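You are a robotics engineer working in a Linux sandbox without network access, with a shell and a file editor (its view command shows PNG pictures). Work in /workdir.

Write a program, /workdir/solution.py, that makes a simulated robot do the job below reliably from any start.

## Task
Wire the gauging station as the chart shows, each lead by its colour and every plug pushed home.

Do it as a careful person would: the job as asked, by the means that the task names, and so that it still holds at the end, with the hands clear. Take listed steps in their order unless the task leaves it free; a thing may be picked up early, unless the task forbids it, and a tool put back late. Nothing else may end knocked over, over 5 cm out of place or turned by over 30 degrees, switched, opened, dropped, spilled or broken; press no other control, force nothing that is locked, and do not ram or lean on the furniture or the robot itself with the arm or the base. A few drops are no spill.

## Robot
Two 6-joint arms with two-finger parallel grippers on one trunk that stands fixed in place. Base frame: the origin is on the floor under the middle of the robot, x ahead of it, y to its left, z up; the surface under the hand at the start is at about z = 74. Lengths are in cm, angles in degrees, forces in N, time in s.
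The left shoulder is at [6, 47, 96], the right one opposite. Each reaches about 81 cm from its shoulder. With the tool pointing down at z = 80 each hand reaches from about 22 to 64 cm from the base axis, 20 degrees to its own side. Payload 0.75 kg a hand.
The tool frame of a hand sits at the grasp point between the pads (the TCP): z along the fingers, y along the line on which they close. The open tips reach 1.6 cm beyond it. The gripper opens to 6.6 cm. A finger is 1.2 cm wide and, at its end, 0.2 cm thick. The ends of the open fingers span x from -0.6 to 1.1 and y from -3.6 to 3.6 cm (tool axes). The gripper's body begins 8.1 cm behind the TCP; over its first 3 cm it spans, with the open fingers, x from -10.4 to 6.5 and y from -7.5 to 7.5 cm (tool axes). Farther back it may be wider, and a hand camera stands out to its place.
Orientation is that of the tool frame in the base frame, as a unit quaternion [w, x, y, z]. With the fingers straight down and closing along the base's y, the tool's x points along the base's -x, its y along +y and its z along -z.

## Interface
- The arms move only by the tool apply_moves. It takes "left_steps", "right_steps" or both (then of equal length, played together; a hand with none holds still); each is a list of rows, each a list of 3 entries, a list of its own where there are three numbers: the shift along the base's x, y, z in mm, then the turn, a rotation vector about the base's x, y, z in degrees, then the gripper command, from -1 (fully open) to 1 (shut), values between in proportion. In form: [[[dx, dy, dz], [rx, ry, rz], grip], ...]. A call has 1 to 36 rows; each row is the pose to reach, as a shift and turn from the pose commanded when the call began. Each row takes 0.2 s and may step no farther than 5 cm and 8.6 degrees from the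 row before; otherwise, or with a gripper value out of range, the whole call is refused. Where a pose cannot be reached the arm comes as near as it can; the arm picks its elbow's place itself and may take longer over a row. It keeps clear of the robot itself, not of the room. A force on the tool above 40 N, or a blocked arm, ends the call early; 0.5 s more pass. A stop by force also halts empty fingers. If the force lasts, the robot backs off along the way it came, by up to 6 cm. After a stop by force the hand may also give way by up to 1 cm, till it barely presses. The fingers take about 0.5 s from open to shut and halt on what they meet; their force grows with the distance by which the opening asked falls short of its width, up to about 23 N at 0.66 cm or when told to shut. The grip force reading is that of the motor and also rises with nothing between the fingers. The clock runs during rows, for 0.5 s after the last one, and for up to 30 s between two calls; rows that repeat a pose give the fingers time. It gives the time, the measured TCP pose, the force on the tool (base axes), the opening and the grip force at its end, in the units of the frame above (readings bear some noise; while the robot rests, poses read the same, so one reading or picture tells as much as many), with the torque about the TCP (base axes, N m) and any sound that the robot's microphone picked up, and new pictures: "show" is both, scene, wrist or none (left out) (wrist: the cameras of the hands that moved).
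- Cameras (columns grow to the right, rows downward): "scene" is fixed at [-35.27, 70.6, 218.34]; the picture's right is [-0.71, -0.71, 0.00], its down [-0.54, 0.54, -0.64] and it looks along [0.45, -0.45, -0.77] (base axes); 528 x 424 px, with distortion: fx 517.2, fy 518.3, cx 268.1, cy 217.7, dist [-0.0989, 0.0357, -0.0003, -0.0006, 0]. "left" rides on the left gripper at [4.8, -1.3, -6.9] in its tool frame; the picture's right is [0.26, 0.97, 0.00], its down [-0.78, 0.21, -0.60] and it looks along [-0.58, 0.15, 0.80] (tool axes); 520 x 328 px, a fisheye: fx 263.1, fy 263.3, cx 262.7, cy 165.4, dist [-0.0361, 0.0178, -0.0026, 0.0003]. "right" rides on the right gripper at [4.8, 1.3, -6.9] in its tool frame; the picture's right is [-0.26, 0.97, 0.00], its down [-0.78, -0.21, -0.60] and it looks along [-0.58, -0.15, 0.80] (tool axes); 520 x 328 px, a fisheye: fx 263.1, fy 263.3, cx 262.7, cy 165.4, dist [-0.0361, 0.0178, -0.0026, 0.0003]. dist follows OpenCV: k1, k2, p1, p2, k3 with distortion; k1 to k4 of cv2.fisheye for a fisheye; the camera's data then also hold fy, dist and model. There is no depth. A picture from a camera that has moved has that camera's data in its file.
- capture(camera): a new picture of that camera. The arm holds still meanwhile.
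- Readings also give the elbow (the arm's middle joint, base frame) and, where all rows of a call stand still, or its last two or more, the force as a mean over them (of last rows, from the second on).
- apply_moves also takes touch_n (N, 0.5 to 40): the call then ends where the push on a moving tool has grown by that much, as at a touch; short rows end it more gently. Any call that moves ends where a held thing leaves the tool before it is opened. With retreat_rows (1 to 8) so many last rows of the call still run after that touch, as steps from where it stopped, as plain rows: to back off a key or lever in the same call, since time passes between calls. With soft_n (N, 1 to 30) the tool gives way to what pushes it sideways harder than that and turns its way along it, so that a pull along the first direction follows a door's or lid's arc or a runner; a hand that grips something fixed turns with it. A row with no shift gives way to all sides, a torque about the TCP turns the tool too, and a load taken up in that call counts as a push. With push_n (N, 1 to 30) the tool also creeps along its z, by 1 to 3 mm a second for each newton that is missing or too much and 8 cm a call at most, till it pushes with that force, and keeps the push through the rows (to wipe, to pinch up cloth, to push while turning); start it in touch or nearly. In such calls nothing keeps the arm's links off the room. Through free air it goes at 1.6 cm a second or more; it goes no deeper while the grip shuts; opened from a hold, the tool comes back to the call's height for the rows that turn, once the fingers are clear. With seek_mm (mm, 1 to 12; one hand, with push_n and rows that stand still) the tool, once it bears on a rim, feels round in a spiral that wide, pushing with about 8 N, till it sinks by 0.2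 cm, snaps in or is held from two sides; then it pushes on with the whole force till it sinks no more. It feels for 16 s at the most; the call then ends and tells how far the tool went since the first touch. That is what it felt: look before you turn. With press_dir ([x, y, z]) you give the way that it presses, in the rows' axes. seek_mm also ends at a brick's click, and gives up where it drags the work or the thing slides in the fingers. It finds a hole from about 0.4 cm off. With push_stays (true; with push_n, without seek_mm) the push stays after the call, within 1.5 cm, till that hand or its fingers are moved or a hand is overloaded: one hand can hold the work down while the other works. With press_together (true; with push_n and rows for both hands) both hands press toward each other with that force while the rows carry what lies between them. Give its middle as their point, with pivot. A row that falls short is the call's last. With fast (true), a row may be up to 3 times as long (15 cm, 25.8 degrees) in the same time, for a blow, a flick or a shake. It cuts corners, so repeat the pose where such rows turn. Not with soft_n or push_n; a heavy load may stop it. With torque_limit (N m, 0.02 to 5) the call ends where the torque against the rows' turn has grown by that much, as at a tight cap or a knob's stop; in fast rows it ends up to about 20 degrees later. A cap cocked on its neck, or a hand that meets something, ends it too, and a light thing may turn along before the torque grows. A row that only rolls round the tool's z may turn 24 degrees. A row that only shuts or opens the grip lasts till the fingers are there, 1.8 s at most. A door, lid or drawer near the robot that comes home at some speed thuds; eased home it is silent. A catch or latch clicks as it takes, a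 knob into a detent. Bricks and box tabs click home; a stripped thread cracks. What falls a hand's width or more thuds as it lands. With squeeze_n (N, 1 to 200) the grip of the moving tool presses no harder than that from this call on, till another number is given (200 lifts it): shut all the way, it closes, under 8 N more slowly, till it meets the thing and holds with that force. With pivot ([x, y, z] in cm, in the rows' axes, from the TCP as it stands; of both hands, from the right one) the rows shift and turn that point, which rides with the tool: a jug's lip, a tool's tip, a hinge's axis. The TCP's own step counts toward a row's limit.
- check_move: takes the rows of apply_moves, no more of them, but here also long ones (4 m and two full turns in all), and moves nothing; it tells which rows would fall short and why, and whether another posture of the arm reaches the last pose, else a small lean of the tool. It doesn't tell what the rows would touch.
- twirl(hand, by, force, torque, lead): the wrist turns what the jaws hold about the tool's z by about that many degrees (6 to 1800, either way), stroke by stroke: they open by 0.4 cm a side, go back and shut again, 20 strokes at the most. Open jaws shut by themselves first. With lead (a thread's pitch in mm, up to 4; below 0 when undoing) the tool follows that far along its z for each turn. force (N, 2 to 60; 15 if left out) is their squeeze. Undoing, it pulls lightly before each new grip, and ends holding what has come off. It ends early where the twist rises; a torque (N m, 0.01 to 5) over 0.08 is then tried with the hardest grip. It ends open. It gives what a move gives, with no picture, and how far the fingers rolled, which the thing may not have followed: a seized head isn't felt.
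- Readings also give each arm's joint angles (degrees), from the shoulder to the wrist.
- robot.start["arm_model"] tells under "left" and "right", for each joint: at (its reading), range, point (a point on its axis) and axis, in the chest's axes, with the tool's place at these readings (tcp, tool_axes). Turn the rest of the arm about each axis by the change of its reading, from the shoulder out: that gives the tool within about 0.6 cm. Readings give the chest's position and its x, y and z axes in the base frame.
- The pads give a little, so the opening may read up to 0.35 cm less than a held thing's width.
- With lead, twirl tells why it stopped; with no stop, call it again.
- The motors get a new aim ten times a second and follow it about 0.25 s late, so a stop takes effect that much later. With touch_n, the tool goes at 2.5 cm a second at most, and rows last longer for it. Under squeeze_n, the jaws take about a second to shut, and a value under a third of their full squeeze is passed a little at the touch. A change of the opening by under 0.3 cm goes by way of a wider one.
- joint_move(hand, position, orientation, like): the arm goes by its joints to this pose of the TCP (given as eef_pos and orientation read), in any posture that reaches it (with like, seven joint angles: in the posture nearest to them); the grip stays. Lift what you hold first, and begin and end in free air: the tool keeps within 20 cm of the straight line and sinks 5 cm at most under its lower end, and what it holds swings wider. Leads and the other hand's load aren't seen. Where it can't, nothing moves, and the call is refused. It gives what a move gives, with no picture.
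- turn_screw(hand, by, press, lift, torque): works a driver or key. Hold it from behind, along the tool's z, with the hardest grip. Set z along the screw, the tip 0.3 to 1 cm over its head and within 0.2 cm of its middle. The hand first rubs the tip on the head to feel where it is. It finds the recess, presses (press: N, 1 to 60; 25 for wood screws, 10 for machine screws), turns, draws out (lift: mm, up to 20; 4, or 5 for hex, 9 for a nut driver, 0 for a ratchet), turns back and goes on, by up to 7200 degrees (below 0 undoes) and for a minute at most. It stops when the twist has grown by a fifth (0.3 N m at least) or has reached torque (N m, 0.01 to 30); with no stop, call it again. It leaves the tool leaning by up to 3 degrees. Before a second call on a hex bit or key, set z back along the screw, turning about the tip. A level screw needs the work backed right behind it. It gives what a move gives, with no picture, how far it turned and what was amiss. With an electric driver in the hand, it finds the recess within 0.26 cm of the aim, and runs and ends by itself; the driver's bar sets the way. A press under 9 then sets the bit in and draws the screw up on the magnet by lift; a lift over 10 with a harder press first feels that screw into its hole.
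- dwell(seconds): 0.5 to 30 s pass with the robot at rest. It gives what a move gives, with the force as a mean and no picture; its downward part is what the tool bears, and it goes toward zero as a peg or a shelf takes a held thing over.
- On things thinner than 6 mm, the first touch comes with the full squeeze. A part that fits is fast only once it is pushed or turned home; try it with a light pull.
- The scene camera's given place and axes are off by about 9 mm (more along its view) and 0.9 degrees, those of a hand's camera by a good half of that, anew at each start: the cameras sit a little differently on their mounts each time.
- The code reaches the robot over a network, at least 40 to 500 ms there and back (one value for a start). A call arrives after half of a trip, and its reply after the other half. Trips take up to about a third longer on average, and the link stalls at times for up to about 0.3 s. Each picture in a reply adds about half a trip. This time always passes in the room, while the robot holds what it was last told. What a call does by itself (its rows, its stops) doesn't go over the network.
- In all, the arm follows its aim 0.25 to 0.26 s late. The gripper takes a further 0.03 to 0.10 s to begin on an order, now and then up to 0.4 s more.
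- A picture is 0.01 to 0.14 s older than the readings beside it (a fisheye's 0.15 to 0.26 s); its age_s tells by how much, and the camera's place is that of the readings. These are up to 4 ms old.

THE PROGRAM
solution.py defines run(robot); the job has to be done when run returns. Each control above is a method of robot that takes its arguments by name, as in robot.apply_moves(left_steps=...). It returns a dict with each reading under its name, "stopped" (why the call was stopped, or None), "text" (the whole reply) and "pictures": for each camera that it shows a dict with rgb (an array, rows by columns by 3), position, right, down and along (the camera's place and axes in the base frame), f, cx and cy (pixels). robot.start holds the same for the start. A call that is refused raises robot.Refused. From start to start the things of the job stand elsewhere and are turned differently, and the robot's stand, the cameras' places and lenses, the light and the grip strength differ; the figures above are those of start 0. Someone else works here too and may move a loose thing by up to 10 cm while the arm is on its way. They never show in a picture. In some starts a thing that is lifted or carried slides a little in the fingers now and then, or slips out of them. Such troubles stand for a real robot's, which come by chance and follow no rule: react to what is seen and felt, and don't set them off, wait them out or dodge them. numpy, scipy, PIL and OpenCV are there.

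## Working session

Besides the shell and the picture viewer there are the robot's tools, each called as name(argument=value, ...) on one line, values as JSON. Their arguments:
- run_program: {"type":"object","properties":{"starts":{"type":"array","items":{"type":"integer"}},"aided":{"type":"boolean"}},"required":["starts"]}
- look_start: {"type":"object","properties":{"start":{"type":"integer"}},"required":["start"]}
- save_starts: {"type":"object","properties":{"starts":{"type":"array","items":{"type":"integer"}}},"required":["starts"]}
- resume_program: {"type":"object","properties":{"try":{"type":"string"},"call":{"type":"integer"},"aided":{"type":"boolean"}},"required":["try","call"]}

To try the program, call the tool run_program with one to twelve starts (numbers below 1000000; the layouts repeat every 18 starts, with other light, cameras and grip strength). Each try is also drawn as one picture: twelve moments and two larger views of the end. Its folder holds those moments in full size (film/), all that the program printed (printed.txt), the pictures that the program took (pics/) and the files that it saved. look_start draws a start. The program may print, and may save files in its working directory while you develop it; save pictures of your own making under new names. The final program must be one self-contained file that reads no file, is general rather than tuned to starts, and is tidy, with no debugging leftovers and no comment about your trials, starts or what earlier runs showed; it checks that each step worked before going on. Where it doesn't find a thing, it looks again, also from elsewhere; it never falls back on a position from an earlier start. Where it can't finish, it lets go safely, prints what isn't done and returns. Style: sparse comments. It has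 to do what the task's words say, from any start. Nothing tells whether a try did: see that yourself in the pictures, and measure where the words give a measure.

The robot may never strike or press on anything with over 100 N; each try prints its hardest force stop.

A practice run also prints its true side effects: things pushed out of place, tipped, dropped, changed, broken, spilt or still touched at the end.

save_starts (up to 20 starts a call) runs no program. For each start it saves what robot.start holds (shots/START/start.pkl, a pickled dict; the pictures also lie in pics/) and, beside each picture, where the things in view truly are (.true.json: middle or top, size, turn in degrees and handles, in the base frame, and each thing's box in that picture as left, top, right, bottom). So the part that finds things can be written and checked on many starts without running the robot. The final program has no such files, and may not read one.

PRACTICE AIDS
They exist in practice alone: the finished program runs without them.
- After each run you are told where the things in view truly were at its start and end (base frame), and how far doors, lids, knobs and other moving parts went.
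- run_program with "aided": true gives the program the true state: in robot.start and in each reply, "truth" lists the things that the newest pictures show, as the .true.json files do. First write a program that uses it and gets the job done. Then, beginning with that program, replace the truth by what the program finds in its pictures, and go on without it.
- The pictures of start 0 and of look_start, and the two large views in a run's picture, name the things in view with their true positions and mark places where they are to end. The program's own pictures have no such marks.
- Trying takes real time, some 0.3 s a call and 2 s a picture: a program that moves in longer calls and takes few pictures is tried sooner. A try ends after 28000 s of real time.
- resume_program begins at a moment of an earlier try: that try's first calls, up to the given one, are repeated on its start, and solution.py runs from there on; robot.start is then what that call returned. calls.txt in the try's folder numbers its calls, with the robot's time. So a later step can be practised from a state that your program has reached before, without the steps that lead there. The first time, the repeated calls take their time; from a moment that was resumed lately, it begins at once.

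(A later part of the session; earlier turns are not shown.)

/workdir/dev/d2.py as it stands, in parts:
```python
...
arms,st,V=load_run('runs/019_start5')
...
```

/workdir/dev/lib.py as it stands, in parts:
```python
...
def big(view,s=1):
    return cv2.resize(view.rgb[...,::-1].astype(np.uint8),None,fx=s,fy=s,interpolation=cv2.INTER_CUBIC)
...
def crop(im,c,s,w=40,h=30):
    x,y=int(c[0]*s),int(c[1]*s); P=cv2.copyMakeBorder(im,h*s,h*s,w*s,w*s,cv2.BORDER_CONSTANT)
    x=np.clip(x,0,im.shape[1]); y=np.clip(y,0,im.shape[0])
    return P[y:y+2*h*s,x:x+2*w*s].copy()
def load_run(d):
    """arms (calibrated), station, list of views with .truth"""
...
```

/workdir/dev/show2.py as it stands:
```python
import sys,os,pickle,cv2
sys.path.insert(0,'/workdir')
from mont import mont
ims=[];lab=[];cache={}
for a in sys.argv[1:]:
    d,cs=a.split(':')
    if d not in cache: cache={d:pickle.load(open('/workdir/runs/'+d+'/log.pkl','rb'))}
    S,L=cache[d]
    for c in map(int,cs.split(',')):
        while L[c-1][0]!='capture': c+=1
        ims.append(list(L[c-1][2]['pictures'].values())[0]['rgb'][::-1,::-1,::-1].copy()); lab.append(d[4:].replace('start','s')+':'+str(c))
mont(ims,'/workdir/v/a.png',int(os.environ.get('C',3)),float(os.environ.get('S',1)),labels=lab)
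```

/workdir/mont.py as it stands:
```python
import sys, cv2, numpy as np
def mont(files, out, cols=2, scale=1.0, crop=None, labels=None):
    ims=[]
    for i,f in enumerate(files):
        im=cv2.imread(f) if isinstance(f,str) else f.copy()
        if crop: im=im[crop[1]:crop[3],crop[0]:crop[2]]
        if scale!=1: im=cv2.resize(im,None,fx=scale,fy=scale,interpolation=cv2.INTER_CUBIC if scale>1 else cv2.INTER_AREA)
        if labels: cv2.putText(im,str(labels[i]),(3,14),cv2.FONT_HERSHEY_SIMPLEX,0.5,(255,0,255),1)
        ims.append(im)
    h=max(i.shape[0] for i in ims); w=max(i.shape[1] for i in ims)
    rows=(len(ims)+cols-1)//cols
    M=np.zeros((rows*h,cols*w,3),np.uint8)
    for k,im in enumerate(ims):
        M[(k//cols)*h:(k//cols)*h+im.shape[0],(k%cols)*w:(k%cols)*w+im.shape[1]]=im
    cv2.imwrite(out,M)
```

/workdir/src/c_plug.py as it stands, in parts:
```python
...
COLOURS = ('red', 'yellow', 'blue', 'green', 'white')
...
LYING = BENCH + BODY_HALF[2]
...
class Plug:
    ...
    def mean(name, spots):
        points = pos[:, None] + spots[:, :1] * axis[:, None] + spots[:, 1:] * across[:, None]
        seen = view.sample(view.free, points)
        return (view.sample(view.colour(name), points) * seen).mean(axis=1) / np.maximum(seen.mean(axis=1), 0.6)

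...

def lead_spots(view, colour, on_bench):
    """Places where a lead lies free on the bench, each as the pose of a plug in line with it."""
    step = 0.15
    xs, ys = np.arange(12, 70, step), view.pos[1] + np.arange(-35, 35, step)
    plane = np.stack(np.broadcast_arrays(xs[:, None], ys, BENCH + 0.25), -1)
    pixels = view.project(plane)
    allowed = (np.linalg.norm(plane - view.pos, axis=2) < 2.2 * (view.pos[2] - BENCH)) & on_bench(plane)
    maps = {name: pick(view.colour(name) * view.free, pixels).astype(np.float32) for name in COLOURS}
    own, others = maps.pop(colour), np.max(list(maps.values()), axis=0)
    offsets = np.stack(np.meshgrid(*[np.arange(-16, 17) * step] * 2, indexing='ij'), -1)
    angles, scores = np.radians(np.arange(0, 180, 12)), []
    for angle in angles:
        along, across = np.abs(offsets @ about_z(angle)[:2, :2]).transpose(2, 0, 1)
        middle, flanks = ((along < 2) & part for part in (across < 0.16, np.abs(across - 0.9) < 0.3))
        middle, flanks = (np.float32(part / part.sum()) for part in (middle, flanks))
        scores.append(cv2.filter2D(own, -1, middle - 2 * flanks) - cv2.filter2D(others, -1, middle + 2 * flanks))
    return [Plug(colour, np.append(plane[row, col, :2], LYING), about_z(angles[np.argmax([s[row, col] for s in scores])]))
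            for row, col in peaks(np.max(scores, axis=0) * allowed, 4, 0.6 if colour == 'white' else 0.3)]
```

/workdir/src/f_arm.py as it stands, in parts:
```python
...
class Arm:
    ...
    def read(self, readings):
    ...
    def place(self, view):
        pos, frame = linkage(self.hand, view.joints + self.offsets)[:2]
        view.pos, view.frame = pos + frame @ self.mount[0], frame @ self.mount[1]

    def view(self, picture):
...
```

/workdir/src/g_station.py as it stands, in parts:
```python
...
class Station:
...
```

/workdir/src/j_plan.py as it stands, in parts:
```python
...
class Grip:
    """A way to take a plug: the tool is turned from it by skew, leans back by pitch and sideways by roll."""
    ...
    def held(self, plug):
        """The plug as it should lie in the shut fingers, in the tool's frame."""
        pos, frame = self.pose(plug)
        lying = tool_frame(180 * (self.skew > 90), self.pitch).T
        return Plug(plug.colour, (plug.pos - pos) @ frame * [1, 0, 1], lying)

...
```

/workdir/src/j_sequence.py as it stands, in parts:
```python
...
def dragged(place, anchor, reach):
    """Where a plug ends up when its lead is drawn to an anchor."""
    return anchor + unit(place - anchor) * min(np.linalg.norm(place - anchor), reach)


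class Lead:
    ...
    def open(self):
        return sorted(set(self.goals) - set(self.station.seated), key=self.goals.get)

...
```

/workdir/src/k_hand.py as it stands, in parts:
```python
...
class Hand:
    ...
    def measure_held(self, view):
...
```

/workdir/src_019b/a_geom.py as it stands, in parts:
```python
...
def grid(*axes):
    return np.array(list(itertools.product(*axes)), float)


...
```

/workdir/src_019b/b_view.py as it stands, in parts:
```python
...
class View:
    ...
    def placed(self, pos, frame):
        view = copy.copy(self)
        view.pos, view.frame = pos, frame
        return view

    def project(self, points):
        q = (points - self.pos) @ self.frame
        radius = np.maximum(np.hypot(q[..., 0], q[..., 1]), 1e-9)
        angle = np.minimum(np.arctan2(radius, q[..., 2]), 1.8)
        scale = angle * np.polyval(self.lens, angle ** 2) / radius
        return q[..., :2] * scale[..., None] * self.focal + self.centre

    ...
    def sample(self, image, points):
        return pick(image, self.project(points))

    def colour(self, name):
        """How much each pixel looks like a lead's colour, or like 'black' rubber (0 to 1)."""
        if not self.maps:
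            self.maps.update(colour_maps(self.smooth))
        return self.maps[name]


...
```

run_program(starts=[23,31,25,32,34,26], aided=true)

```text
start 23: the program ran to its end; ended at 867 s after 446 calls; force stops 0; side effects: none; picture: runs/021_start23/film.png
truly, at the start (base frame, cm): red lead middle [36.5, -7.3, 74.3]; red plug middle [32.1, 14.8, 74.7], turned -66.0 degrees; red plug middle [40.9, -29.3, 74.7], turned 121.0 degrees; yellow lead middle [41.7, 3.0, 74.3]; yellow plug middle [41.5, 25.4, 74.7], turned -143.0 degrees; yellow plug middle [42.0, -19.5, 74.7], turned 51.0 degrees; blue lead middle [23.4, -0.3, 74.3]; blue plug middle [24.6, 16.1, 74.7], turned 98.0 degrees; blue plug middle [22.2, -16.8, 74.7], turned -76.0 degrees; green lead middle [31.8, -9.6, 74.3]; green plug middle [30.2, 6.9, 74.7], turned 110.0 degrees; green plug middle [33.4, -25.9, 74.7], turned -55.0 degrees; white lead middle [39.7, -15.8, 74.3]; white plug middle [36.1, 4.4, 74.7], turned -122.0 degrees; white plug middle [43.2, -35.9, 74.7], turned 81.0 degrees; wiring chart middle [74.5, -7.9, 92.3], turned -84.0 degrees
truly, at the end (base frame, cm): red lead middle [36.3, 12.9, 75.8]; red plug middle [45.1, 28.5, 78.0], turned -91.0 degrees; red plug middle [45.1, -1.6, 78.0], turned -92.0 degrees; yellow lead middle [36.6, 9.1, 76.7]; yellow plug middle [44.9, 22.5, 78.0], turned -90.0 degrees; yellow plug middle [45.0, -6.9, 78.0], turned 86.0 degrees; blue lead middle [29.0, 14.0, 75.9]; blue plug middle [45.0, 16.5, 77.9], turned -148.0 degrees; blue plug middle [16.5, 11.3, 68.4], turned -159.0 degrees; green lead middle [37.2, -21.4, 76.8]; green plug middle [45.1, -12.4, 78.0], turned 55.0 degrees; green plug middle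 [45.1, -29.5, 78.0], turned 94.0 degrees; white lead middle [36.2, -31.0, 75.9]; white plug middle [45.0, -17.9, 78.0], turned 95.0 degrees; white plug middle [45.1, -42.5, 78.0], turned 90.0 degrees
Not done (no loose plug is left that can be taken): blue to GAUGE AMPLIFIER 1

start 31: the program ran to its end; ended at 746 s after 430 calls; force stops 0; side effects: none; picture: runs/021_start31/film.png
truly, at the start (base frame, cm): red lead middle [43.3, 8.5, 74.3]; red plug middle [44.0, 31.0, 74.7], turned -83.0 degrees; red plug middle [42.7, -13.9, 74.7], turned 97.0 degrees; yellow lead middle [52.2, 4.7, 74.3]; yellow plug middle [51.4, 27.2, 74.7], turned -102.0 degrees; yellow plug middle [53.7, -17.7, 74.7], turned 86.0 degrees; blue lead middle [33.8, -4.2, 74.3]; blue plug middle [33.8, 12.3, 74.7], turned 103.0 degrees; blue plug middle [33.8, -20.6, 74.7], turned -72.0 degrees; green lead middle [49.5, -18.2, 74.4]; green plug middle [43.8, -2.9, 74.8], turned 118.0 degrees; green plug middle [52.2, -34.4, 74.7], turned 142.0 degrees; white lead middle [46.1, -12.5, 74.3]; white plug middle [46.1, 8.0, 74.7], turned -110.0 degrees; white plug middle [46.0, -33.0, 74.7], turned -38.0 degrees
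truly, at the end (base frame, cm): red lead middle [46.1, 13.3, 75.9]; red plug middle [55.1, 28.5, 78.0], turned -85.0 degrees; red plug middle [55.0, -1.5, 78.0], turned 88.0 degrees; yellow lead middle [46.1, 7.4, 75.9]; yellow plug middle [55.1, 22.5, 78.0], turned -84.0 degrees; yellow plug middle [55.0, -7.0, 78.1], turned -82.0 degrees; blue lead middle [39.1, 17.6, 76.1]; blue plug middle [55.0, 16.5, 78.0], turned -72.0 degrees; blue plug middle [26.5, 20.7, 68.9], turned 179.0 degrees; green lead middle [47.2, -21.2, 76.5]; green plug middle [55.1, -12.4, 78.0], turned -81.0 degrees; green plug middle [55.1, -29.5, 78.0], turned 86.0 degrees; white lead middle [46.0, -30.1, 76.3]; white plug middle [55.1, -17.8, 78.0], turned 91.0 degrees; white plug middle [55.0, -42.4, 78.1], turned 82.0 degrees
Not done (no loose plug is left that can be taken): blue to GAUGE AMPLIFIER 1

start 25: the program ran to its end; ended at 741 s after 309 calls; force stops 0; side effects: none; picture: runs/021_start25/film.png
truly, at the start (base frame, cm): red lead middle [35.8, -2.6, 74.3]; red plug middle [33.4, 19.7, 74.7], turned -84.0 degrees; red plug middle [38.5, -24.9, 74.7], turned -68.0 degrees; yellow lead middle [45.4, -13.2, 74.3]; yellow plug middle [45.6, 9.3, 74.7], turned -144.0 degrees; yellow plug middle [45.2, -35.6, 74.7], turned 49.0 degrees; blue lead middle [32.9, -3.3, 74.3]; blue plug middle [35.6, 13.0, 74.7], turned 87.0 degrees; blue plug middle [30.6, -19.6, 74.7], turned 79.0 degrees; green lead middle [36.2, -18.1, 74.5]; green plug middle [36.4, -1.7, 75.0], turned -1.0 degrees; green plug middle [37.9, -34.5, 74.7], turned 21.0 degrees; white lead middle [42.5, -19.8, 74.3]; white plug middle [43.4, 0.6, 74.7], turned -170.0 degrees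; white plug middle [41.5, -40.3, 74.7], turned 40.0 degrees
truly, at the end (base frame, cm): red lead middle [41.2, 3.2, 76.0]; red plug middle [50.1, 18.5, 78.0], turned -96.0 degrees; red plug middle [50.1, -11.6, 78.0], turned 116.0 degrees; yellow lead middle [41.2, -2.3, 75.7]; yellow plug middle [50.1, 12.5, 78.0], turned -108.0 degrees; yellow plug middle [50.0, -17.0, 77.9], turned 113.0 degrees; blue lead middle [41.7, 0.9, 76.4]; blue plug middle [50.1, 6.5, 78.0], turned 88.0 degrees; blue plug middle [50.1, -6.2, 78.0], turned -90.0 degrees; green lead middle [42.1, -31.2, 76.8]; green plug middle [50.1, -22.4, 78.0], turned 91.0 degrees; green plug middle [50.1, -39.5, 78.0], turned 88.0 degrees; white lead middle [41.2, -40.3, 75.8]; white plug middle [50.1, -27.8, 78.0], turned 99.0 degrees; white plug middle [50.0, -52.5, 77.9], turned -99.0 degrees

start 32: the program ran to its end; ended at 821 s after 467 calls; force stops 1, the hardest at 40 N; side effects: none; picture: runs/021_start32/film.png
truly, at the start (base frame, cm): red lead middle [41.8, -5.2, 74.3]; red plug middle [43.1, 16.2, 74.7], turned 0.0 degrees; red plug middle [38.1, -26.8, 74.7], turned 120.0 degrees; yellow lead middle [38.7, 3.9, 74.4]; yellow plug middle [38.8, 26.3, 74.7], turned 37.0 degrees; yellow plug middle [42.0, -18.1, 74.8], turned -69.0 degrees; blue lead middle [22.9, 3.7, 74.3]; blue plug middle [23.5, 20.2, 74.7], turned 101.0 degrees; blue plug middle [22.3, -12.7, 74.7], turned -74.0 degrees; green lead middle [29.4, -13.0, 74.3]; green plug middle [30.3, 3.5, 74.7], turned 101.0 degrees; green plug middle [28.5, -29.4, 74.7], turned -63.0 degrees; white lead middle [43.6, -16.5, 74.4]; white plug middle [41.3, 3.7, 74.8], turned 105.0 degrees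; white plug middle [44.4, -36.9, 74.7], turned -22.0 degrees; wiring chart middle [73.2, -10.9, 92.3], turned -80.0 degrees
truly, at the end (base frame, cm): red lead middle [37.8, 13.3, 77.2]; red plug middle [44.9, 28.5, 78.0], turned -91.0 degrees; red plug middle [45.1, -1.6, 78.0], turned 87.0 degrees; yellow lead middle [36.5, 6.9, 75.9]; yellow plug middle [45.0, 22.6, 77.9], turned -115.0 degrees; yellow plug middle [45.1, -7.0, 78.0], turned -8.0 degrees; blue lead middle [29.1, 13.6, 76.1]; blue plug middle [45.1, 16.5, 78.0], turned -65.0 degrees; blue plug middle [16.6, 10.3, 68.7], turned -158.0 degrees; green lead middle [37.1, -21.3, 76.9]; green plug middle [45.1, -12.4, 78.0], turned 87.0 degrees; green plug middle [45.1, -29.5, 78.0], turned 90.0 degrees; white lead middle [36.2, -30.3, 75.9]; white plug middle [45.1, -17.8, 78.0], turned 24.0 degrees; white plug middle [45.1, -42.5, 78.0], turned 85.0 degrees
Not done (no loose plug is left that can be taken): blue to GAUGE AMPLIFIER 1

start 34: the program ran to its end; ended at 585 s after 303 calls; force stops 0; side effects: none; picture: runs/021_start34/film.png
truly, at the start (base frame, cm): red lead middle [48.9, -8.2, 74.3]; red plug middle [48.8, 14.3, 74.7], turned -86.0 degrees; red plug middle [48.6, -30.7, 74.7], turned 75.0 degrees; yellow lead middle [46.6, 8.5, 74.3]; yellow plug middle [46.1, 30.9, 74.7], turned -111.0 degrees; yellow plug middle [46.9, -14.0, 74.7], turned 89.0 degrees; blue lead middle [31.5, 8.5, 74.3]; blue plug middle [32.3, 24.9, 74.7], turned 100.0 degrees; blue plug middle [30.8, -8.0, 74.7], turned -74.0 degrees; green lead middle [34.4, -16.3, 74.3]; green plug middle [34.0, 0.2, 74.7], turned 106.0 degrees; green plug middle [34.8, -32.8, 74.7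], turned -59.0 degrees; white lead middle [38.8, -3.1, 74.3]; white plug middle [34.4, 16.9, 74.7], turned -154.0 degrees; white plug middle [43.0, -23.2, 74.7], turned 56.0 degrees
truly, at the end (base frame, cm): red lead middle [41.4, 13.5, 75.8]; red plug middle [50.1, 28.5, 78.0], turned -92.0 degrees; red plug middle [50.1, -1.5, 78.0], turned 89.0 degrees; yellow lead middle [41.4, 7.0, 75.7]; yellow plug middle [50.1, 22.5, 78.0], turned -91.0 degrees; yellow plug middle [50.1, -7.0, 78.0], turned -97.0 degrees; blue lead middle [41.5, 9.8, 76.7]; blue plug middle [50.1, 16.5, 78.0], turned -96.0 degrees; blue plug middle [50.1, 3.8, 78.0], turned 91.0 degrees; green lead middle [42.1, -21.3, 76.8]; green plug middle [50.1, -12.4, 78.0], turned 110.0 degrees; green plug middle [50.1, -29.5, 78.0], turned 90.0 degrees; white lead middle [41.3, -30.5, 76.0]; white plug middle [50.1, -17.8, 78.0], turned 58.0 degrees; white plug middle [50.1, -42.5, 78.0], turned 90.0 degrees

start 26: the program ran to its end; ended at 780 s after 396 calls; force stops 1, the hardest at 40 N; side effects: none; picture: runs/021_start26/film.png
truly, at the start (base frame, cm): red lead middle [40.8, -2.4, 74.3]; red plug middle [40.2, 20.0, 74.7], turned -74.0 degrees; red plug middle [41.4, -24.9, 74.7], turned 56.0 degrees; yellow lead middle [53.1, -1.7, 74.3]; yellow plug middle [52.9, 20.8, 74.7], turned -98.0 degrees; yellow plug middle [53.4, -24.1, 74.7], turned 81.0 degrees; blue lead middle [36.5, -3.5, 74.3]; blue plug middle [37.7, 12.9, 74.7], turned 98.0 degrees; blue plug middle [35.4, -19.9, 74.7], turned -76.0 degrees; green lead middle [49.5, -22.6, 74.3]; green plug middle [44.7, -6.8, 74.7], turned -73.0 degrees; green plug middle [54.3, -38.4, 74.7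], turned 107.0 degrees; white lead middle [51.6, -7.8, 74.5]; white plug middle [55.3, 12.4, 74.8], turned 78.0 degrees; white plug middle [49.0, -28.2, 74.8], turned -97.0 degrees
truly, at the end (base frame, cm): red lead middle [46.2, 13.4, 76.0]; red plug middle [55.0, 28.5, 78.0], turned -82.0 degrees; red plug middle [55.1, -1.5, 78.0], turned 89.0 degrees; yellow lead middle [46.2, 7.7, 75.8]; yellow plug middle [55.1, 22.5, 78.0], turned -75.0 degrees; yellow plug middle [55.1, -7.0, 78.0], turned -83.0 degrees; blue lead middle [39.3, 12.9, 76.1]; blue plug middle [55.1, 16.5, 78.0], turned -52.0 degrees; blue plug middle [26.6, 8.8, 69.0], turned -160.0 degrees; green lead middle [47.1, -21.2, 76.7]; green plug middle [55.1, -12.4, 78.0], turned 91.0 degrees; green plug middle [55.1, -29.5, 78.0], turned 85.0 degrees; white lead middle [46.2, -29.5, 76.1]; white plug middle [55.1, -17.8, 78.0], turned 1.0 degrees; white plug middle [55.1, -42.4, 78.0], turned 90.0 degrees
Not done (no loose plug is left that can be taken): blue to GAUGE AMPLIFIER 1
```

```bash
cd /workdir && python3 dev/ev.py runs/021_start23 runs/021_start32; python3 dev/ev.py -q runs/021_start31 runs/021_start25 runs/021_start34 runs/021_start26
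```

```text
== runs/021_start23 446 calls t 866.60 cpu 56.44 steps 11
18 wDAT (4,-29,-78) r24/14 take w1.41
39 wPRI (8,-10,60) r24/14 take w1.41
60 yB (5,33,87) l24/-7 take w1.41
82 y3 (8,-1,-72) r24/7 take w1.41
103 rA (12,22,77) l28/0 x(-0.6,5.9) POP
122 PRESS y:False,w0.00[37.0,90]
139 y3 (10,14,-65) l24/-14 take w1.41
162 r2 (14,-1,-71) r24/7 take w1.41
183 gKEY (13,-18,-85) r24/0 x(-2.2,2.6)
205 gKEY (19,-3,75) r24/14 take w1.41
227 bC (22,23,81) l24/21 take w1.41^ ok0.9[45.0,94] o1 o2 o3
262 TUG blue tugged [18. 20.] [15. 13.] l 20 0 w 0.00 o1 o2 o3
283 TUG blue tugged [19. 20.] [15. 13.] l 20 0 w 0.04 o1 o2 o3
303 TUG blue tugged [19. 21.] [15. 14.] l 20 0 w 0.00 o1
317 TUG blue(29,10) tugged [19. 20.] [15. 13.] l 20 0 w 0.00 o1 o2 o3
336 TUG blue tugged [19. 20.] [15. 13.] l 20 0 w 0.00 o1 o2 o3
356 TUG blue tugged [20. 20.] [15. 13.] l 20 0 w 0.00 o1 o2 o3
376 TUG blue tugged [19. 20.] [15. 13.] l 20 0 w 0.00 o1 o2 o3
396 TUG blue tugged [19. 20.] [15. 13.] l 20 0 w 0.00 o1 o2 o3
416 TUG blue tugged [19. 20.] [15. 13.] l 20 0 w 0.00 o1 o2 o3 o4 o5 o6
== runs/021_start32 467 calls t 821.30 cpu 58.35 steps 10
 o1
21 wDAT (2,-30,-82) r20/21 take w1.40^ ok1.0[45.1,88]
47 wPRI (10,-7,64) r28/14 take w1.40 o1
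72 rA (3,23,102) l20/-21 take w1.40 ok0.9[45.0,88]
95 r2 (13,4,-97) l28/0 ok1.0[45.1,88] o1
119 yB (13,24,75) l28/0 POP h(1.2,-0.2,-0) ok0.8[45.0,92]
138 PRESS y:True,w1.37[45.0,91] r:False,w0.00[39.4,90]
155 r2 (7,11,-45) l24/7 take w1.40
176 y3 (2,-6,-50) r32/21 take w1.40 o1
201 gKEY (18,-23,-92) r28/-7 take w1.37
223 gKEY (21,-4,87) r28/14 take w1.40 o1
247 bC (23,27,88) l24/21 take w1.40 o1 o2 o3
279 TUG blue tugged [19. 20.] [15. 13.] l 20 0 w 0.00 o1 o2 o3
299 TUG blue tugged [19. 20.] [15. 13.] l 20 0 w 0.00 o1 o2 o3
319 TUG blue tugged [19. 20.] [15. 13.] l 20 0 w 0.00 o1 o2 o3
339 TUG blue tugged [19. 20.] [15. 13.] l 20 0 w 0.00 o1 o2 o3
359 TUG blue tugged [19. 21.] [15. 14.] l 20 0 w 0.00 o1 o2 o3
379 TUG blue tugged [19. 20.] [15. 13.] l 20 0 w 0.00 o1 o2 o3
399 TUG blue tugged [18. 21.] [15. 14.] l 5 0 w 0.00 ! o1 o2 o3
418 TUG blue tugged [19. 20.] [15. 13.] l 20 0 w 0.00 o1 o2 o3
438 TUG blue tugged [18. 21.] [15. 14.] l 5 0 w 0.00 o1 o2 o3 o4 o5 o6
== runs/021_start31 430 calls t 745.70 cpu 54.53 steps 10
18 gKEY (13,4,118) r28/-7 x(-0.4,3.6) take w1.41 ok1.0[55.1,88]
63 yB (5,34,85) l24/-7 take w1.37 ok0.8[55.1,88]
85 y3 (8,1,-49) r24/14 take w1.41 ok0.9[55.0,87]
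106 wDAT (11,-26,-75) r24/0 ok1.0[55.0,87]
128 wPRI (13,-1,64) r24/7 take w1.37
149 rA (12,35,80) l24/0 ok0.8[55.1,88]
171 r2 (19,4,-64) l28/-7 take w1.41
192 bC (21,19,78) l24/0 ok0.8[55.0,87] o1 o2 o3
223 TUG blue tugged [27. 24.] [15. 17.] l 5 0 w 0.22 o1 o2 o3
244 TUG blue tugged [30. 28.] [15. 21.] l 5 0 w 0.00 o1 o2 o3
263 TUG blue tugged [30. 28.] [15. 21.] l 5 0 w 0.00 o1 o2 o3
282 TUG blue tugged [29. 28.] [15. 21.] l 5 0 w 0.00 o1 o2 o3
301 TUG blue tugged [30. 28.] [15. 21.] l 5 0 w 0.00 o1 o2 o3
320 TUG blue tugged [29. 28.] [15. 21.] l 5 0 w 0.00 o1 o2 o3
339 TUG blue tugged [30. 28.] [15. 21.] l 5 0 w 0.00 o1 o2 o3
358 TUG blue tugged [28. 27.] [15. 20.] l 5 0 w 0.00 o1 o2 o3
377 TUG blue tugged [30. 28.] [15. 21.] l 5 0 w 0.00 o1 o2 o3 o4 o5 o6
405 b1 (29,28,-80) l28/-14 NOTSEEN o1 o2 o3 o4 o5 o6
== runs/021_start25 309 calls t 740.50 cpu 21.90 steps 10
18 yB (6,26,88) l20/-14 take w1.40 ok1.0[50.1,88]
39 y3 (8,-1,-70) r24/0 h(1.4,0.7,0) ok1.0[50.0,93]
62 wDAT (10,-23,-83) r24/0 h(0.1,-0.3,10) F18 ok1.2[50.0,99]
87 wPRI (11,-10,71) r28/7 take w1.40
130 gKEY (12,-3,52) r24/14 take w1.40
218 b1 (14,5,-98) r24/7 take w1.40
238 PRESS w:True,w1.40[50.0,93] y:True,w1.40[50.0,93]
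== runs/021_start34 303 calls t 584.80 cpu 20.94 steps 10
18 rA (3,21,86) l20/-21 take w1.38
41 r2 (4,7,-61) l28/21 take w1.38
63 y3 (4,-3,-73) r24/28 take w1.38
88 yB (9,29,68) l28/0 ok0.9[50.1,88]
109 wDAT (8,-16,-65) r24/0 ok1.0[50.1,88]
130 wPRI (17,-9,67) r24/14 take w1.38 ok1.0[50.1,88]
172 gKEY (20,-4,74) r24/14 take w1.38
214 b1 (26,6,-105) l28/-7 take w1.38
== runs/021_start26 396 calls t 779.80 cpu 55.58 steps 12
18 wDAT (7,-21,-98) r20/7 take w1.42
41 wPRI (4,-9,60) r20/-21 takeFAIL w0.00
52 wPRI (2,-11,28) r24/-14 take w1.40
95 gKEY (11,-18,-65) r24/0 x(-3.2,-1.6) h(0.6,0.1,1)
117 yB (3,25,76) l24/-14 take w1.40
138 y3 (11,-1,-80) r24/14 take w1.40 ok1.0[55.1,88]
160 rA (13,27,70) l24/0 ok1.0[55.0,88]
181 r2 (19,2,-77) l28/0 !
203 bC (19,24,73) l28/0 ok0.9[55.1,88]
224 b1 (31,10,67) l20/14 NOTSEEN o1 o2
236 b1 (29,9,-91) l28/-7 NOTSEEN o1 o2 o3
251 TUG blue o1 o2 o3
266 TUG blue o1 o2 o3
281 TUG blue o1 o2 o3
296 TUG blue o1 o2 o3
311 TUG blue o1 o2 o3
326 TUG blue o1 o2 o3
341 TUG blue o1 o2 o3
356 TUG blue o1 o2 o3
371 TUG blue o1 o2 o3 o4 o5 o6
```

```bash
cd /workdir && awk '$1>=100 && $1<=125' runs/021_start23/events.txt | cut -c1-150 | head -14; awk '$1>=115 && $1<=135' runs/021_start32/events.txt | cut -c1-150 | head -10; S=1 C=3 python3 dev/show2.py 021_start23:102,105,111 021_start32:118,121,126
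```

```text
103  overview 0 g2.7 b2.6 g2.4 r2.1 r2.7 g2.6 g2.4 r2.2 b2.0
103 STEP red A [12.16 21.63 74.72] 77 m2.2 left 28 0 0 try 0 detour [12.  0.]
105  hover [-0.52 -0.61  0.06] 13 0.95 2.66
108  land ok [-0.21  0.21 -0.27] cross [-0.6  5.9]
110  take ok w 1.41 tip 0.35
111 heard pop
112  held ok [-0.05  0.02  0.14] [-1. -0.  1.] 0.77
112  ring [-0.03  0.03  0.04] roll 12
117  front [-0.13  0.09  0.03]
118  enter ok [ 0.31  0.05 -0.03] [0. 0.]
119 heard snap
119  push 6 [ 0.84  0.04 -0.02] ([44.9, 28.5, 78.0], 90)
120  push 12 [ 1.01  0.06 -0.03] ([45.1, 28.5, 78.0], 91)
120  pushed ok [ 1.01  0.06 -0.03] ([45.1, 28.5, 78.0], 91)
116  overview 0 g2.8 y2.6 g2.6 b2.5 g2.8 y2.7 g2.7 y2.2 b2.1
119  overview 1 b2.7 y2.6 g2.4 b2.3 g2.7 g2.4 b2.0 y1.6
119 STEP yellow B [12.72 23.87 74.4 ] 75 m2.6 left 28 0 0 try 0 detour [0. 6.]
122  hover [-0.13  0.75  0.25] 4 0.96 2.68
124  land ok [0.04 0.03 0.03] cross None
126  take ok w 1.40 tip 0.35
127 heard pop
128  held ok [ 1.19 -0.01 -0.23] [-0. -0. -1.] 0.59
128  ring [ 0.12  0.04 -0.11] roll 6
133  front [-0.25  0.11 -0.09]
```

View /workdir/v/a.png

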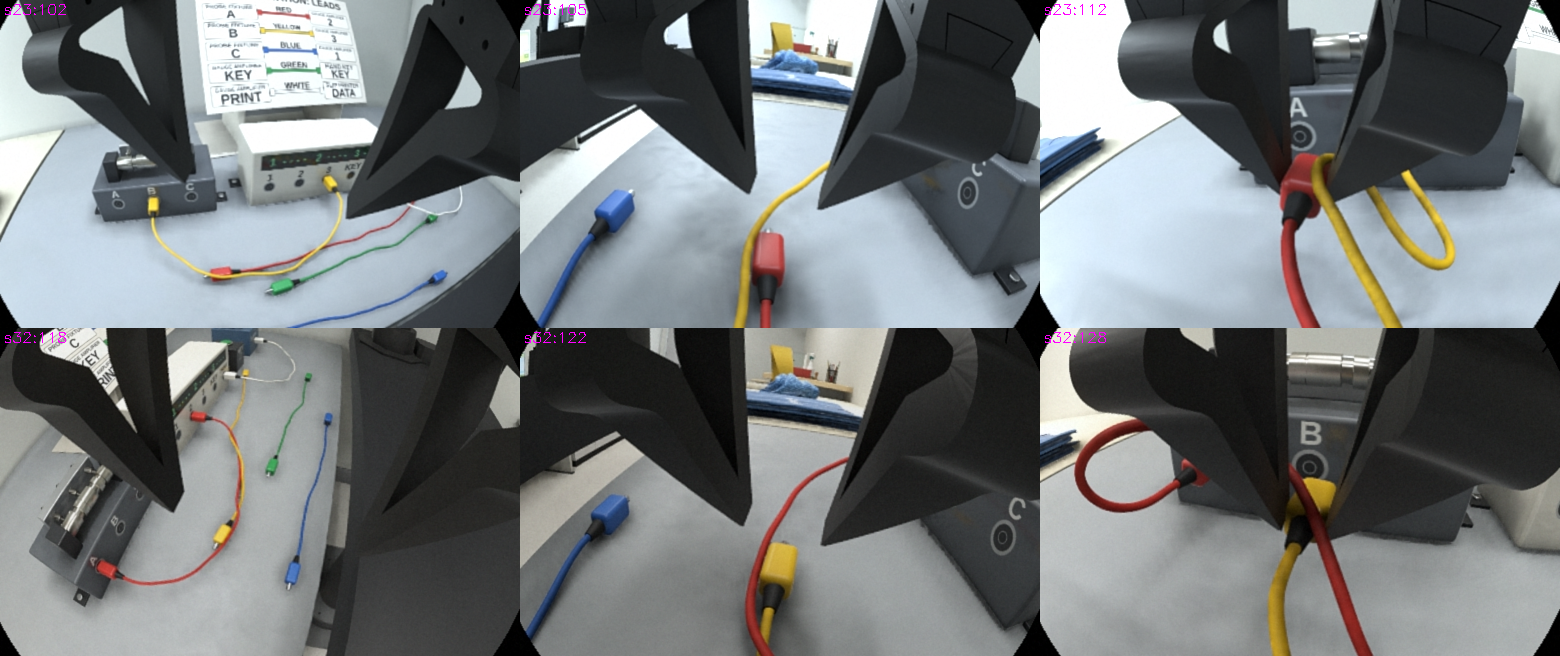

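```bash
cd /workdir && awk '$1>=262 && $1<=272' runs/021_start23/events.txt | cut -c1-150; python3 - <<'E'
import pickle
S,L=pickle.load(open('/workdir/runs/021_start23/log.pkl','rb'))
for k in range(262,272):
    n,kw,r=L[k]
    if 'left_width' in r: print(k+1,r['left_eef_pos'],r['left_width'],r['left_gripper_force'],r['left_wrist_force'],[t['centre'] for t in r.get('truth',[]) if t['name']=='blue plug'])
E
S=1 C=3 python3 dev/show2.py 021_start23:251,254,264,285 021_start31:225,246
```

```text
262  overview 3 
262 TUG blue []
268  land ok [-0.09 -0.02  0.13] cross None
269  tugged [18. 20.] [15. 13.] l 20 0 w 0.00
271  tugend True
263 [31.1, 11.23, 91.77] 1.98 0.0 [8.5, -11.9, -3.4] [[45.0, 16.5, 77.9], [16.4, 11.2, 68.4]]
264 [28.77, 14.74, 79.95] 1.98 0.1 [1.8, -1.1, 5.3] [[45.0, 16.5, 77.9], [16.4, 11.2, 68.4]]
266 [27.91, 13.27, 77.06] 1.98 0.0 [-5.4, 6.7, 4.5] [[45.0, 16.5, 77.9]]
267 [27.89, 13.26, 75.5] 1.98 0.0 [-1.8, 2.8, 5.4] [[45.0, 16.5, 77.9]]
268 [27.89, 13.31, 75.36] 1.98 0.0 [-3.3, 3.8, 7.4] [[45.0, 16.5, 77.9]]
269 [27.98, 13.33, 75.35] 0.0 33.0 [-2.2, 2.6, 7.6] [[45.0, 16.5, 77.9]]
270 [28.06, 13.11, 75.37] 2.7 0.2 [0.7, -2.3, 5.2] [[45.0, 16.5, 77.9]]
271 [29.45, 13.44, 89.63] 2.7 0.1 [0.8, -2.1, -6.5] [[45.0, 16.5, 77.9]]
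272 [22.21, 12.25, 100.56] 6.61 0.1 [3.4, -11.5, -0.9] [[45.0, 16.5, 77.9]]
```

View /workdir/v/a.png

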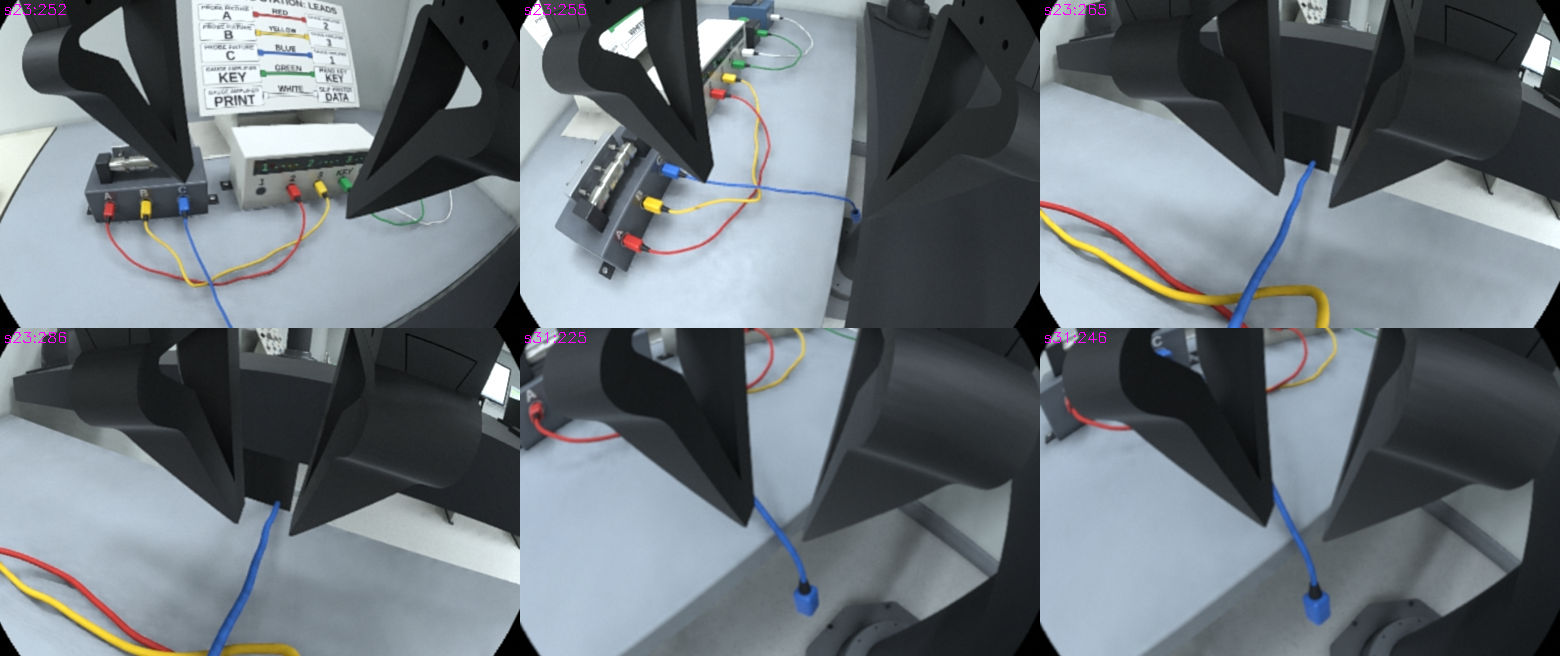

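```bash
cd /workdir && cat > dev/e5.py <<'E'
"""free end before / after the first end goes in"""
from lib import *
G={'A':35.5,'B':29.5,'C':23.5,'1':10.7,'2':5.4,'3':0,'PRINT':-10.7,'DATA':-35.5}
LEN=dict(red=45,yellow=45,blue=33,green=33,white=41)
R=[]
for d in sorted(glob.glob('runs/01[39]_*')+glob.glob('runs/02[1-9]_*')):
    if not glob.glob(d+'/events.txt') or not glob.glob(d+'/cal.pkl'): continue
    S,L=pickle.load(open(d+'/log.pkl','rb')); st=Station(pickle.load(open(d+'/cal.pkl','rb'))[0])
    if 'truth' not in S: continue
    steps=[(int(l.split()[0]),l) for l in open(d+'/events.txt') if ' STEP ' in l]
    def plugs(c,k0,k1):
        P=[]
        for n,kw,r in L[k0:k1]:
            for t in r.get('truth',[]):
                if t['name']==c+' plug' and all(np.linalg.norm(np.array(t['centre'])-p)>3 for p in P): P.append(np.array(t['centre']))
        return P
    for (k,l),(k2,_) in zip(steps,steps[1:]):
        c=l.split()[2]; A=plugs(c,k-3,k); B=plugs(c,k2-3,k2)
        if len(A)==2 and len(B)==2 and all(p[2]<76.5 for p in A) and sum(p[2]>77.5 for p in B)==1:
            det=np.array([float(x) for x in re.findall(r'detour \[(.*?)\]',l)[0].split()]) if 'detour' in l else np.zeros(2)
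            seat,free=sorted(B,key=lambda p:-p[2]); goal=st.place(seat)[1]; way=np.sign(goal-st.place(free)[1])
            mid=dict(red=20,yellow=15,blue=17,green=-14,white=-23)[c]; way=np.sign(goal-mid)
            first,tail=sorted([st.place(p) for p in A],key=lambda p:-way*p[1]); reach=LEN[c]-7
            e1=dragged(tail,det+[12,goal],reach); e2=dragged(e1,np.array([8,goal]),reach); slack=reach-np.linalg.norm(e2-[8,goal])
            R.append((c[0],d[5:8]+d[14:],first,tail,goal,det,e2,slack,st.place(free),free[2]))
pickle.dump(R,open('dev/free.pkl','wb'))
f=lambda v:'%d,%d'%tuple(np.round(v))
for r in sorted(R,key=lambda r:(LEN[[c for c in LEN if c[0]==r[0]][0]],r[7])): print(r[0],f(r[2]),f(r[3]),'%.0f'%r[4],f(r[5]),'pred',f(r[6]),'s%.0f'%r[7],'err',f(r[8]-r[6]),'FELL' if r[9]<73 else '',end=' | ')
E
OMP_NUM_THREADS=1 python3 dev/e5.py
```

```text
b 23,19 23,-14 23 0,0 pred 19,-1 s-0 err 4,2  | g 15,-16 18,17 -22 0,0 pred 16,3 s-0 err 4,-1  | b 20,30 22,-3 23 0,0 pred 21,0 s-0 err 1,1  | b 23,19 23,-14 23 0,0 pred 19,-1 s-0 err 4,2  | g 21,-25 16,8 -23 0,0 pred 16,2 s-0 err 3,-1  | g 13,-19 16,14 -23 0,0 pred 15,2 s-0 err 4,-2  | g 4,-28 12,4 -23 0,0 pred 12,3 s0 err 0,1  | g 11,-18 16,14 -23 0,0 pred 14,2 s0 err 3,-1  | g 16,-20 18,13 -23 0,0 pred 16,2 s0 err 4,-2  | g 4,-28 13,4 -23 0,0 pred 13,3 s0 err 0,0  | b 21,24 23,-9 23 0,0 pred 20,0 s0 err 3,2  | b 21,23 24,-10 23 0,0 pred 20,0 s0 err 3,2  | b 20,30 22,-3 23 0,0 pred 21,0 s0 err 1,0  | g 16,-20 18,13 -23 0,0 pred 16,2 s0 err 3,-2  | g 15,-27 18,6 -22 0,0 pred 17,2 s0 err 1,-1  | b 23,25 21,-8 24 0,0 pred 19,0 s0 err 3,1  | g 17,-17 3,13 -23 0,0 pred 6,2 s1 err 4,0  | g 17,-17 3,13 -23 0,0 pred 6,2 s1 err 3,1  | b 10,32 13,-1 23 0,0 pred 13,-1 s1 err 0,-1  | b 10,32 14,0 23 0,0 pred 14,0 s2 err 0,-3  | b 11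,1 14,34 11 0,0 pred 14,34 s2 err 0,0  | b 21,19 23,-14 23 6,12 pred 21,9 s7 err 9,18 FELL | b 15,28 21,-4 24 6,12 pred 20,10 s7 err -7,-4  | g 16,-26 18,7 -22 0,-9 pred 16,-6 s8 err 4,1  | b 24,-10 21,23 11 0,0 pred 21,23 s8 err 1,7  | g 19,-22 17,10 -23 0,-9 pred 15,-6 s8 err 7,2  | b 19,24 20,-9 24 6,12 pred 19,10 s8 err 10,6 FELL | g 13,-17 15,16 -22 0,-9 pred 14,-5 s8 err -1,2  | g 13,-19 12,14 -23 0,-9 pred 12,-6 s9 err 7,2  | b 19,32 21,-1 24 0,12 pred 18,10 s9 err 7,-4  | g 13,4 4,-28 -6 0,9 pred 6,-22 s10 err 2,1  | g 11,1 1,-31 -5 0,12 pred 5,-18 s13 err 6,0  | w 13,-31 17,9 -36 0,0 pred 15,-3 s0 err 0,2  | w 11,-26 10,15 -36 0,0 pred 11,-2 s0 err 1,0  | w 3,-29 10,11 -36 0,0 pred 11,-2 s0 err -2,1  | w 13,-27 13,13 -36 0,0 pred 13,-2 s0 err 2,0  | w 11,-26 10,15 -36 0,0 pred 11,-2 s0 err -2,2  | w 4,-32 11,8 -36 0,0 pred 11,-2 s0 err 2,-1  | w 3,-29 10,11 -36 0,0 pred 11,-2 s0 err 0,1  | w 12,-26 10,15 -36 6,0 pred 13,-2 s0 err 0,1  | w 10,-25 3,15 -35 0,0 pred 6,-2 s0 err 2,1  | w 9,-32 4,8 -35 0,0 pred 6,-2 s1 err -1,1  | w 5,-39 2,2 -36 0,0 pred 3,-3 s1 err -1,1  | w 5,-39 2,2 -36 0,0 pred 3,-3 s1 err -1,0  | w 8,-16 17,24 -35 0,-9 pred 15,-10 s8 err 2,1  | w 3,-29 10,11 -36 0,-9 pred 11,-11 s9 err -3,0  | w 10,-23 8,18 -35 0,-9 pred 10,-10 s9 err 1,1  | w 3,-30 6,11 -36 0,-9 pred 8,-11 s9 err 2,3  | w 7,-21 1,20 -35 0,-9 pred 6,-11 s9 err -2,2  | r 16,36 13,-9 35 0,0 pred 13,-3 s-0 err 1,-1  | r 12,38 14,-7 35 0,0 pred 13,-2 s0 err 1,0  | r 9,28 14,-17 36 0,0 pred 13,-2 s0 err -1,-1  | y 7,25 12,-19 30 0,0 pred 12,-8 s0 err -2,-3  | r 12,37 14,-8 35 0,0 pred 14,-2 s0 err 1,0  | r 10,37 12,-8 35 0,0 pred 12,-2 s0 err 1,0  | r 14,38 8,-6 36 0,0 pred 9,-2 s0 err 1,0  | r 16,26 6,-18 35 0,0 pred 8,-2 s0 err 4,0  | r 16,26 6,-18 35 0,0 pred 8,-2 s0 err 3,-1  |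 y 6,27 6,-18 30 0,0 pred 7,-8 s0 err 0,-1  | y 16,23 4,-21 30 0,0 pred 6,-8 s0 err 1,-2  | y 5,-7 6,38 -0 0,0 pred 6,37 s0 err 0,0  | y 6,-7 6,38 -0 0,0 pred 6,37 s0 err 0,-1  | y 5,32 4,-13 29 0,0 pred 5,-8 s1 err 0,0  | y 5,32 4,-13 29 0,0 pred 5,-8 s1 err 0,0  | y 16,23 3,-19 29 0,0 pred 5,-8 s1 err 3,0  | y 18,26 3,-16 29 0,0 pred 5,-8 s1 err 1,0  | y 5,34 3,-11 29 0,0 pred 4,-8 s1 err 0,0  | y 5,34 3,-11 29 0,0 pred 4,-8 s1 err 1,0  | r 12,21 6,-23 35 12,0 pred 13,-1 s1 err 1,0  | r 18,36 15,-9 36 6,6 pred 16,4 s5 err 2,-2  | r 13,27 14,-18 36 6,6 pred 16,4 s5 err 3,-1  | r 12,35 15,-9 35 12,6 pred 17,4 s5 err 2,0  | r 6,8 9,2 35 0,0 pred 9,2 s5 err -6,-9  | y 13,24 3,-18 29 0,6 pred 6,-2 s6 err -3,-5  | r 15,-3 8,34 5 0,0 pred 8,34 s9 err 0,0  | r 4,23 9,-20 35 0,9 pred 11,6 s9 err 3,-2  | r 11,-4 8,34 5 0,0 pred 8,34 s9 err 2,0  | y 6,27 6,-18 30 0,9 pred 8,1 s9 err 0,-2  | y 3,26 5,-19 30 0,9 pred 8,1 s9 err 3,-2  | r 3,21 3,-24 36 0,9 pred 7,7 s9 err -3,0  | y 3,-2 5,41 0 0,-9 pred 7,29 s9 err 2,1  | y 4,37 9,1 29 0,0 pred 9,1 s9 err 0,0  | y 5,32 4,-13 29 0,9 pred 6,1 s9 err 2,-1  | y 5,34 3,-11 29 6,9 pred 7,2 s11 err 1,-1  | 
```

```bash
cd /workdir && python3 - <<'E'
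def sub(f,a,b):
    s=open(f).read(); assert s.count(a)==1,(f,a,s.count(a)); open(f,'w').write(s.replace(a,b))
sub('src/c_plug.py','''def lead_spots(''','''def snared(view, plug):
    """How much of a held plug's top is hidden by another lead."""
    top = plug.pos + grid(np.linspace(-1.1, 0.9, 9), np.linspace(-0.5, 0.5, 9), (0.7,)) @ plug.frame.T
    others = ['pale' if colour == 'white' else colour for colour in COLOURS if colour != plug.colour]
    return max(np.mean(view.sample(view.colour(other), top) > 0.5) for other in others)


def lead_spots(''')
E
cat > dev/e6.py <<'E'
"""snared() on all held pictures"""
from lib import *
from multiprocessing import Pool
class B: pass
def one(d):
    arms,st,V=load_run(d); R=[]; b=B(); b.arms=arms; new=False
    for l in open(d+'/events.txt'):
        if ' STEP ' in l:
            c,hand,pi,ro,sk=re.search(r'STEP (\w+) .* m\S+ (\w+) (\S+) (\S+) (\S+) try',l).groups(); new=True
        if ' held ' in l and new:
            new=False; v=next(v for v in V if v.call==int(l.split()[0])); h=Hand(v.hand,b,st); h.arm.width=v.width
            h.held=Grip(v.hand,int(pi),int(ro),int(sk)).held(Plug(c,np.array([30,0,LYING]),np.eye(3)))
            ok=h.measure_held(v); w=v.placed(*h.arm.mount)
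            R.append((snared(w,h.held),c[0],d[6:8]+':'+d[14:]+':'+str(v.call),crop(big(v,1),w.project(h.held.pos),1,70,70)[::-1,::-1]))
    return R
R=sorted(sum(Pool(2).map(one,sys.argv[1:]),[]),key=lambda r:-r[0])
print(len(R),[(round(r[0],2),r[1]) for r in R[:24]])
mont([r[3] for r in R[:11]],'v/a.png',11,1.0,labels=['%.2f %s'%(r[0],r[2]) for r in R[:11]])
E
OMP_NUM_THREADS=1 python3 dev/e6.py runs/021_* runs/019_start{0,3,5,10,13} runs/013_start{0,3,10,15,17}
```

```text
multiprocessing.pool.RemoteTraceback: 
"""
Traceback (most recent call last):
  File "/workdir/dev/e6.py", line 9, in one
    c,hand,pi,ro,sk=re.search(r'STEP (\w+) .* m\S+ (\w+) (\S+) (\S+) (\S+) try',l).groups(); new=True
                    ^^^^^^^^^^^^^^^^^^^^^^^^^^^^^^^^^^^^^^^^^^^^^^^^^^^^^^^^^^^^^^^^^^^^^
AttributeError: 'NoneType' object has no attribute 'groups'
"""

The above exception was the direct cause of the following exception:

Traceback (most recent call last):
  File "/workdir/dev/e6.py", line 16, in <module>
    R=sorted(sum(Pool(2).map(one,sys.argv[1:]),[]),key=lambda r:-r[0])
                 ~~~~~~~~~~~^^^^^^^^^^^^^^^^^^
AttributeError: 'NoneType' object has no attribute 'groups'
```

View /workdir/v/a.png

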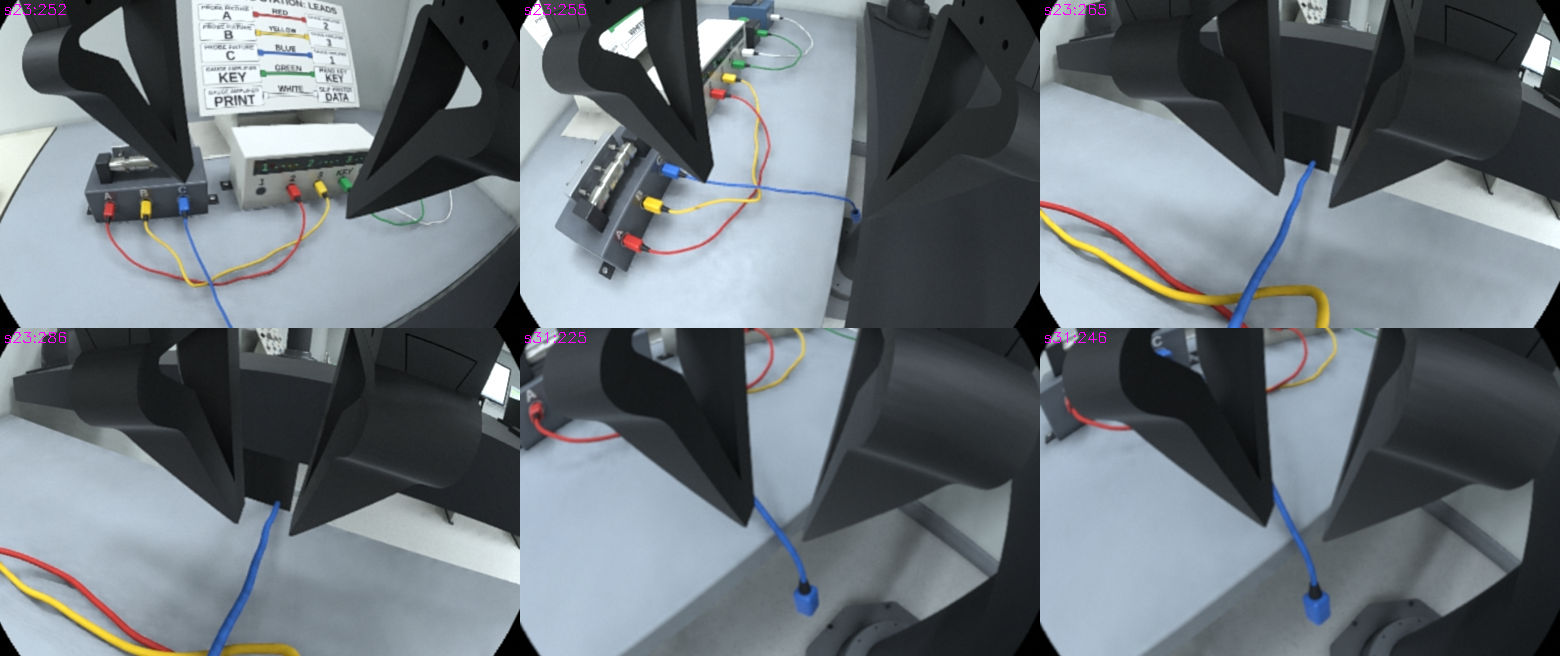

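```bash
cd /workdir && OMP_NUM_THREADS=1 python3 dev/e6.py runs/021_* runs/019_start{0,3,5,10,13} 2>&1 | tail -3
```

```text
110 [(np.float64(0.44), 'r'), (np.float64(0.33), 'r'), (np.float64(0.33), 'r'), (np.float64(0.25), 'y'), (np.float64(0.0), 'w'), (np.float64(0.0), 'w'), (np.float64(0.0), 'y'), (np.float64(0.0), 'y'), (np.float64(0.0), 'y'), (np.float64(0.0), 'r'), (np.float64(0.0), 'g'), (np.float64(0.0), 'g'), (np.float64(0.0), 'b'), (np.float64(0.0), 'y'), (np.float64(0.0), 'y'), (np.float64(0.0), 'w'), (np.float64(0.0), 'w'), (np.float64(0.0), 'g'), (np.float64(0.0), 'g'), (np.float64(0.0), 'r'), (np.float64(0.0), 'r'), (np.float64(0.0), 'b'), (np.float64(0.0), 'b'), (np.float64(0.0), 'w')]
```

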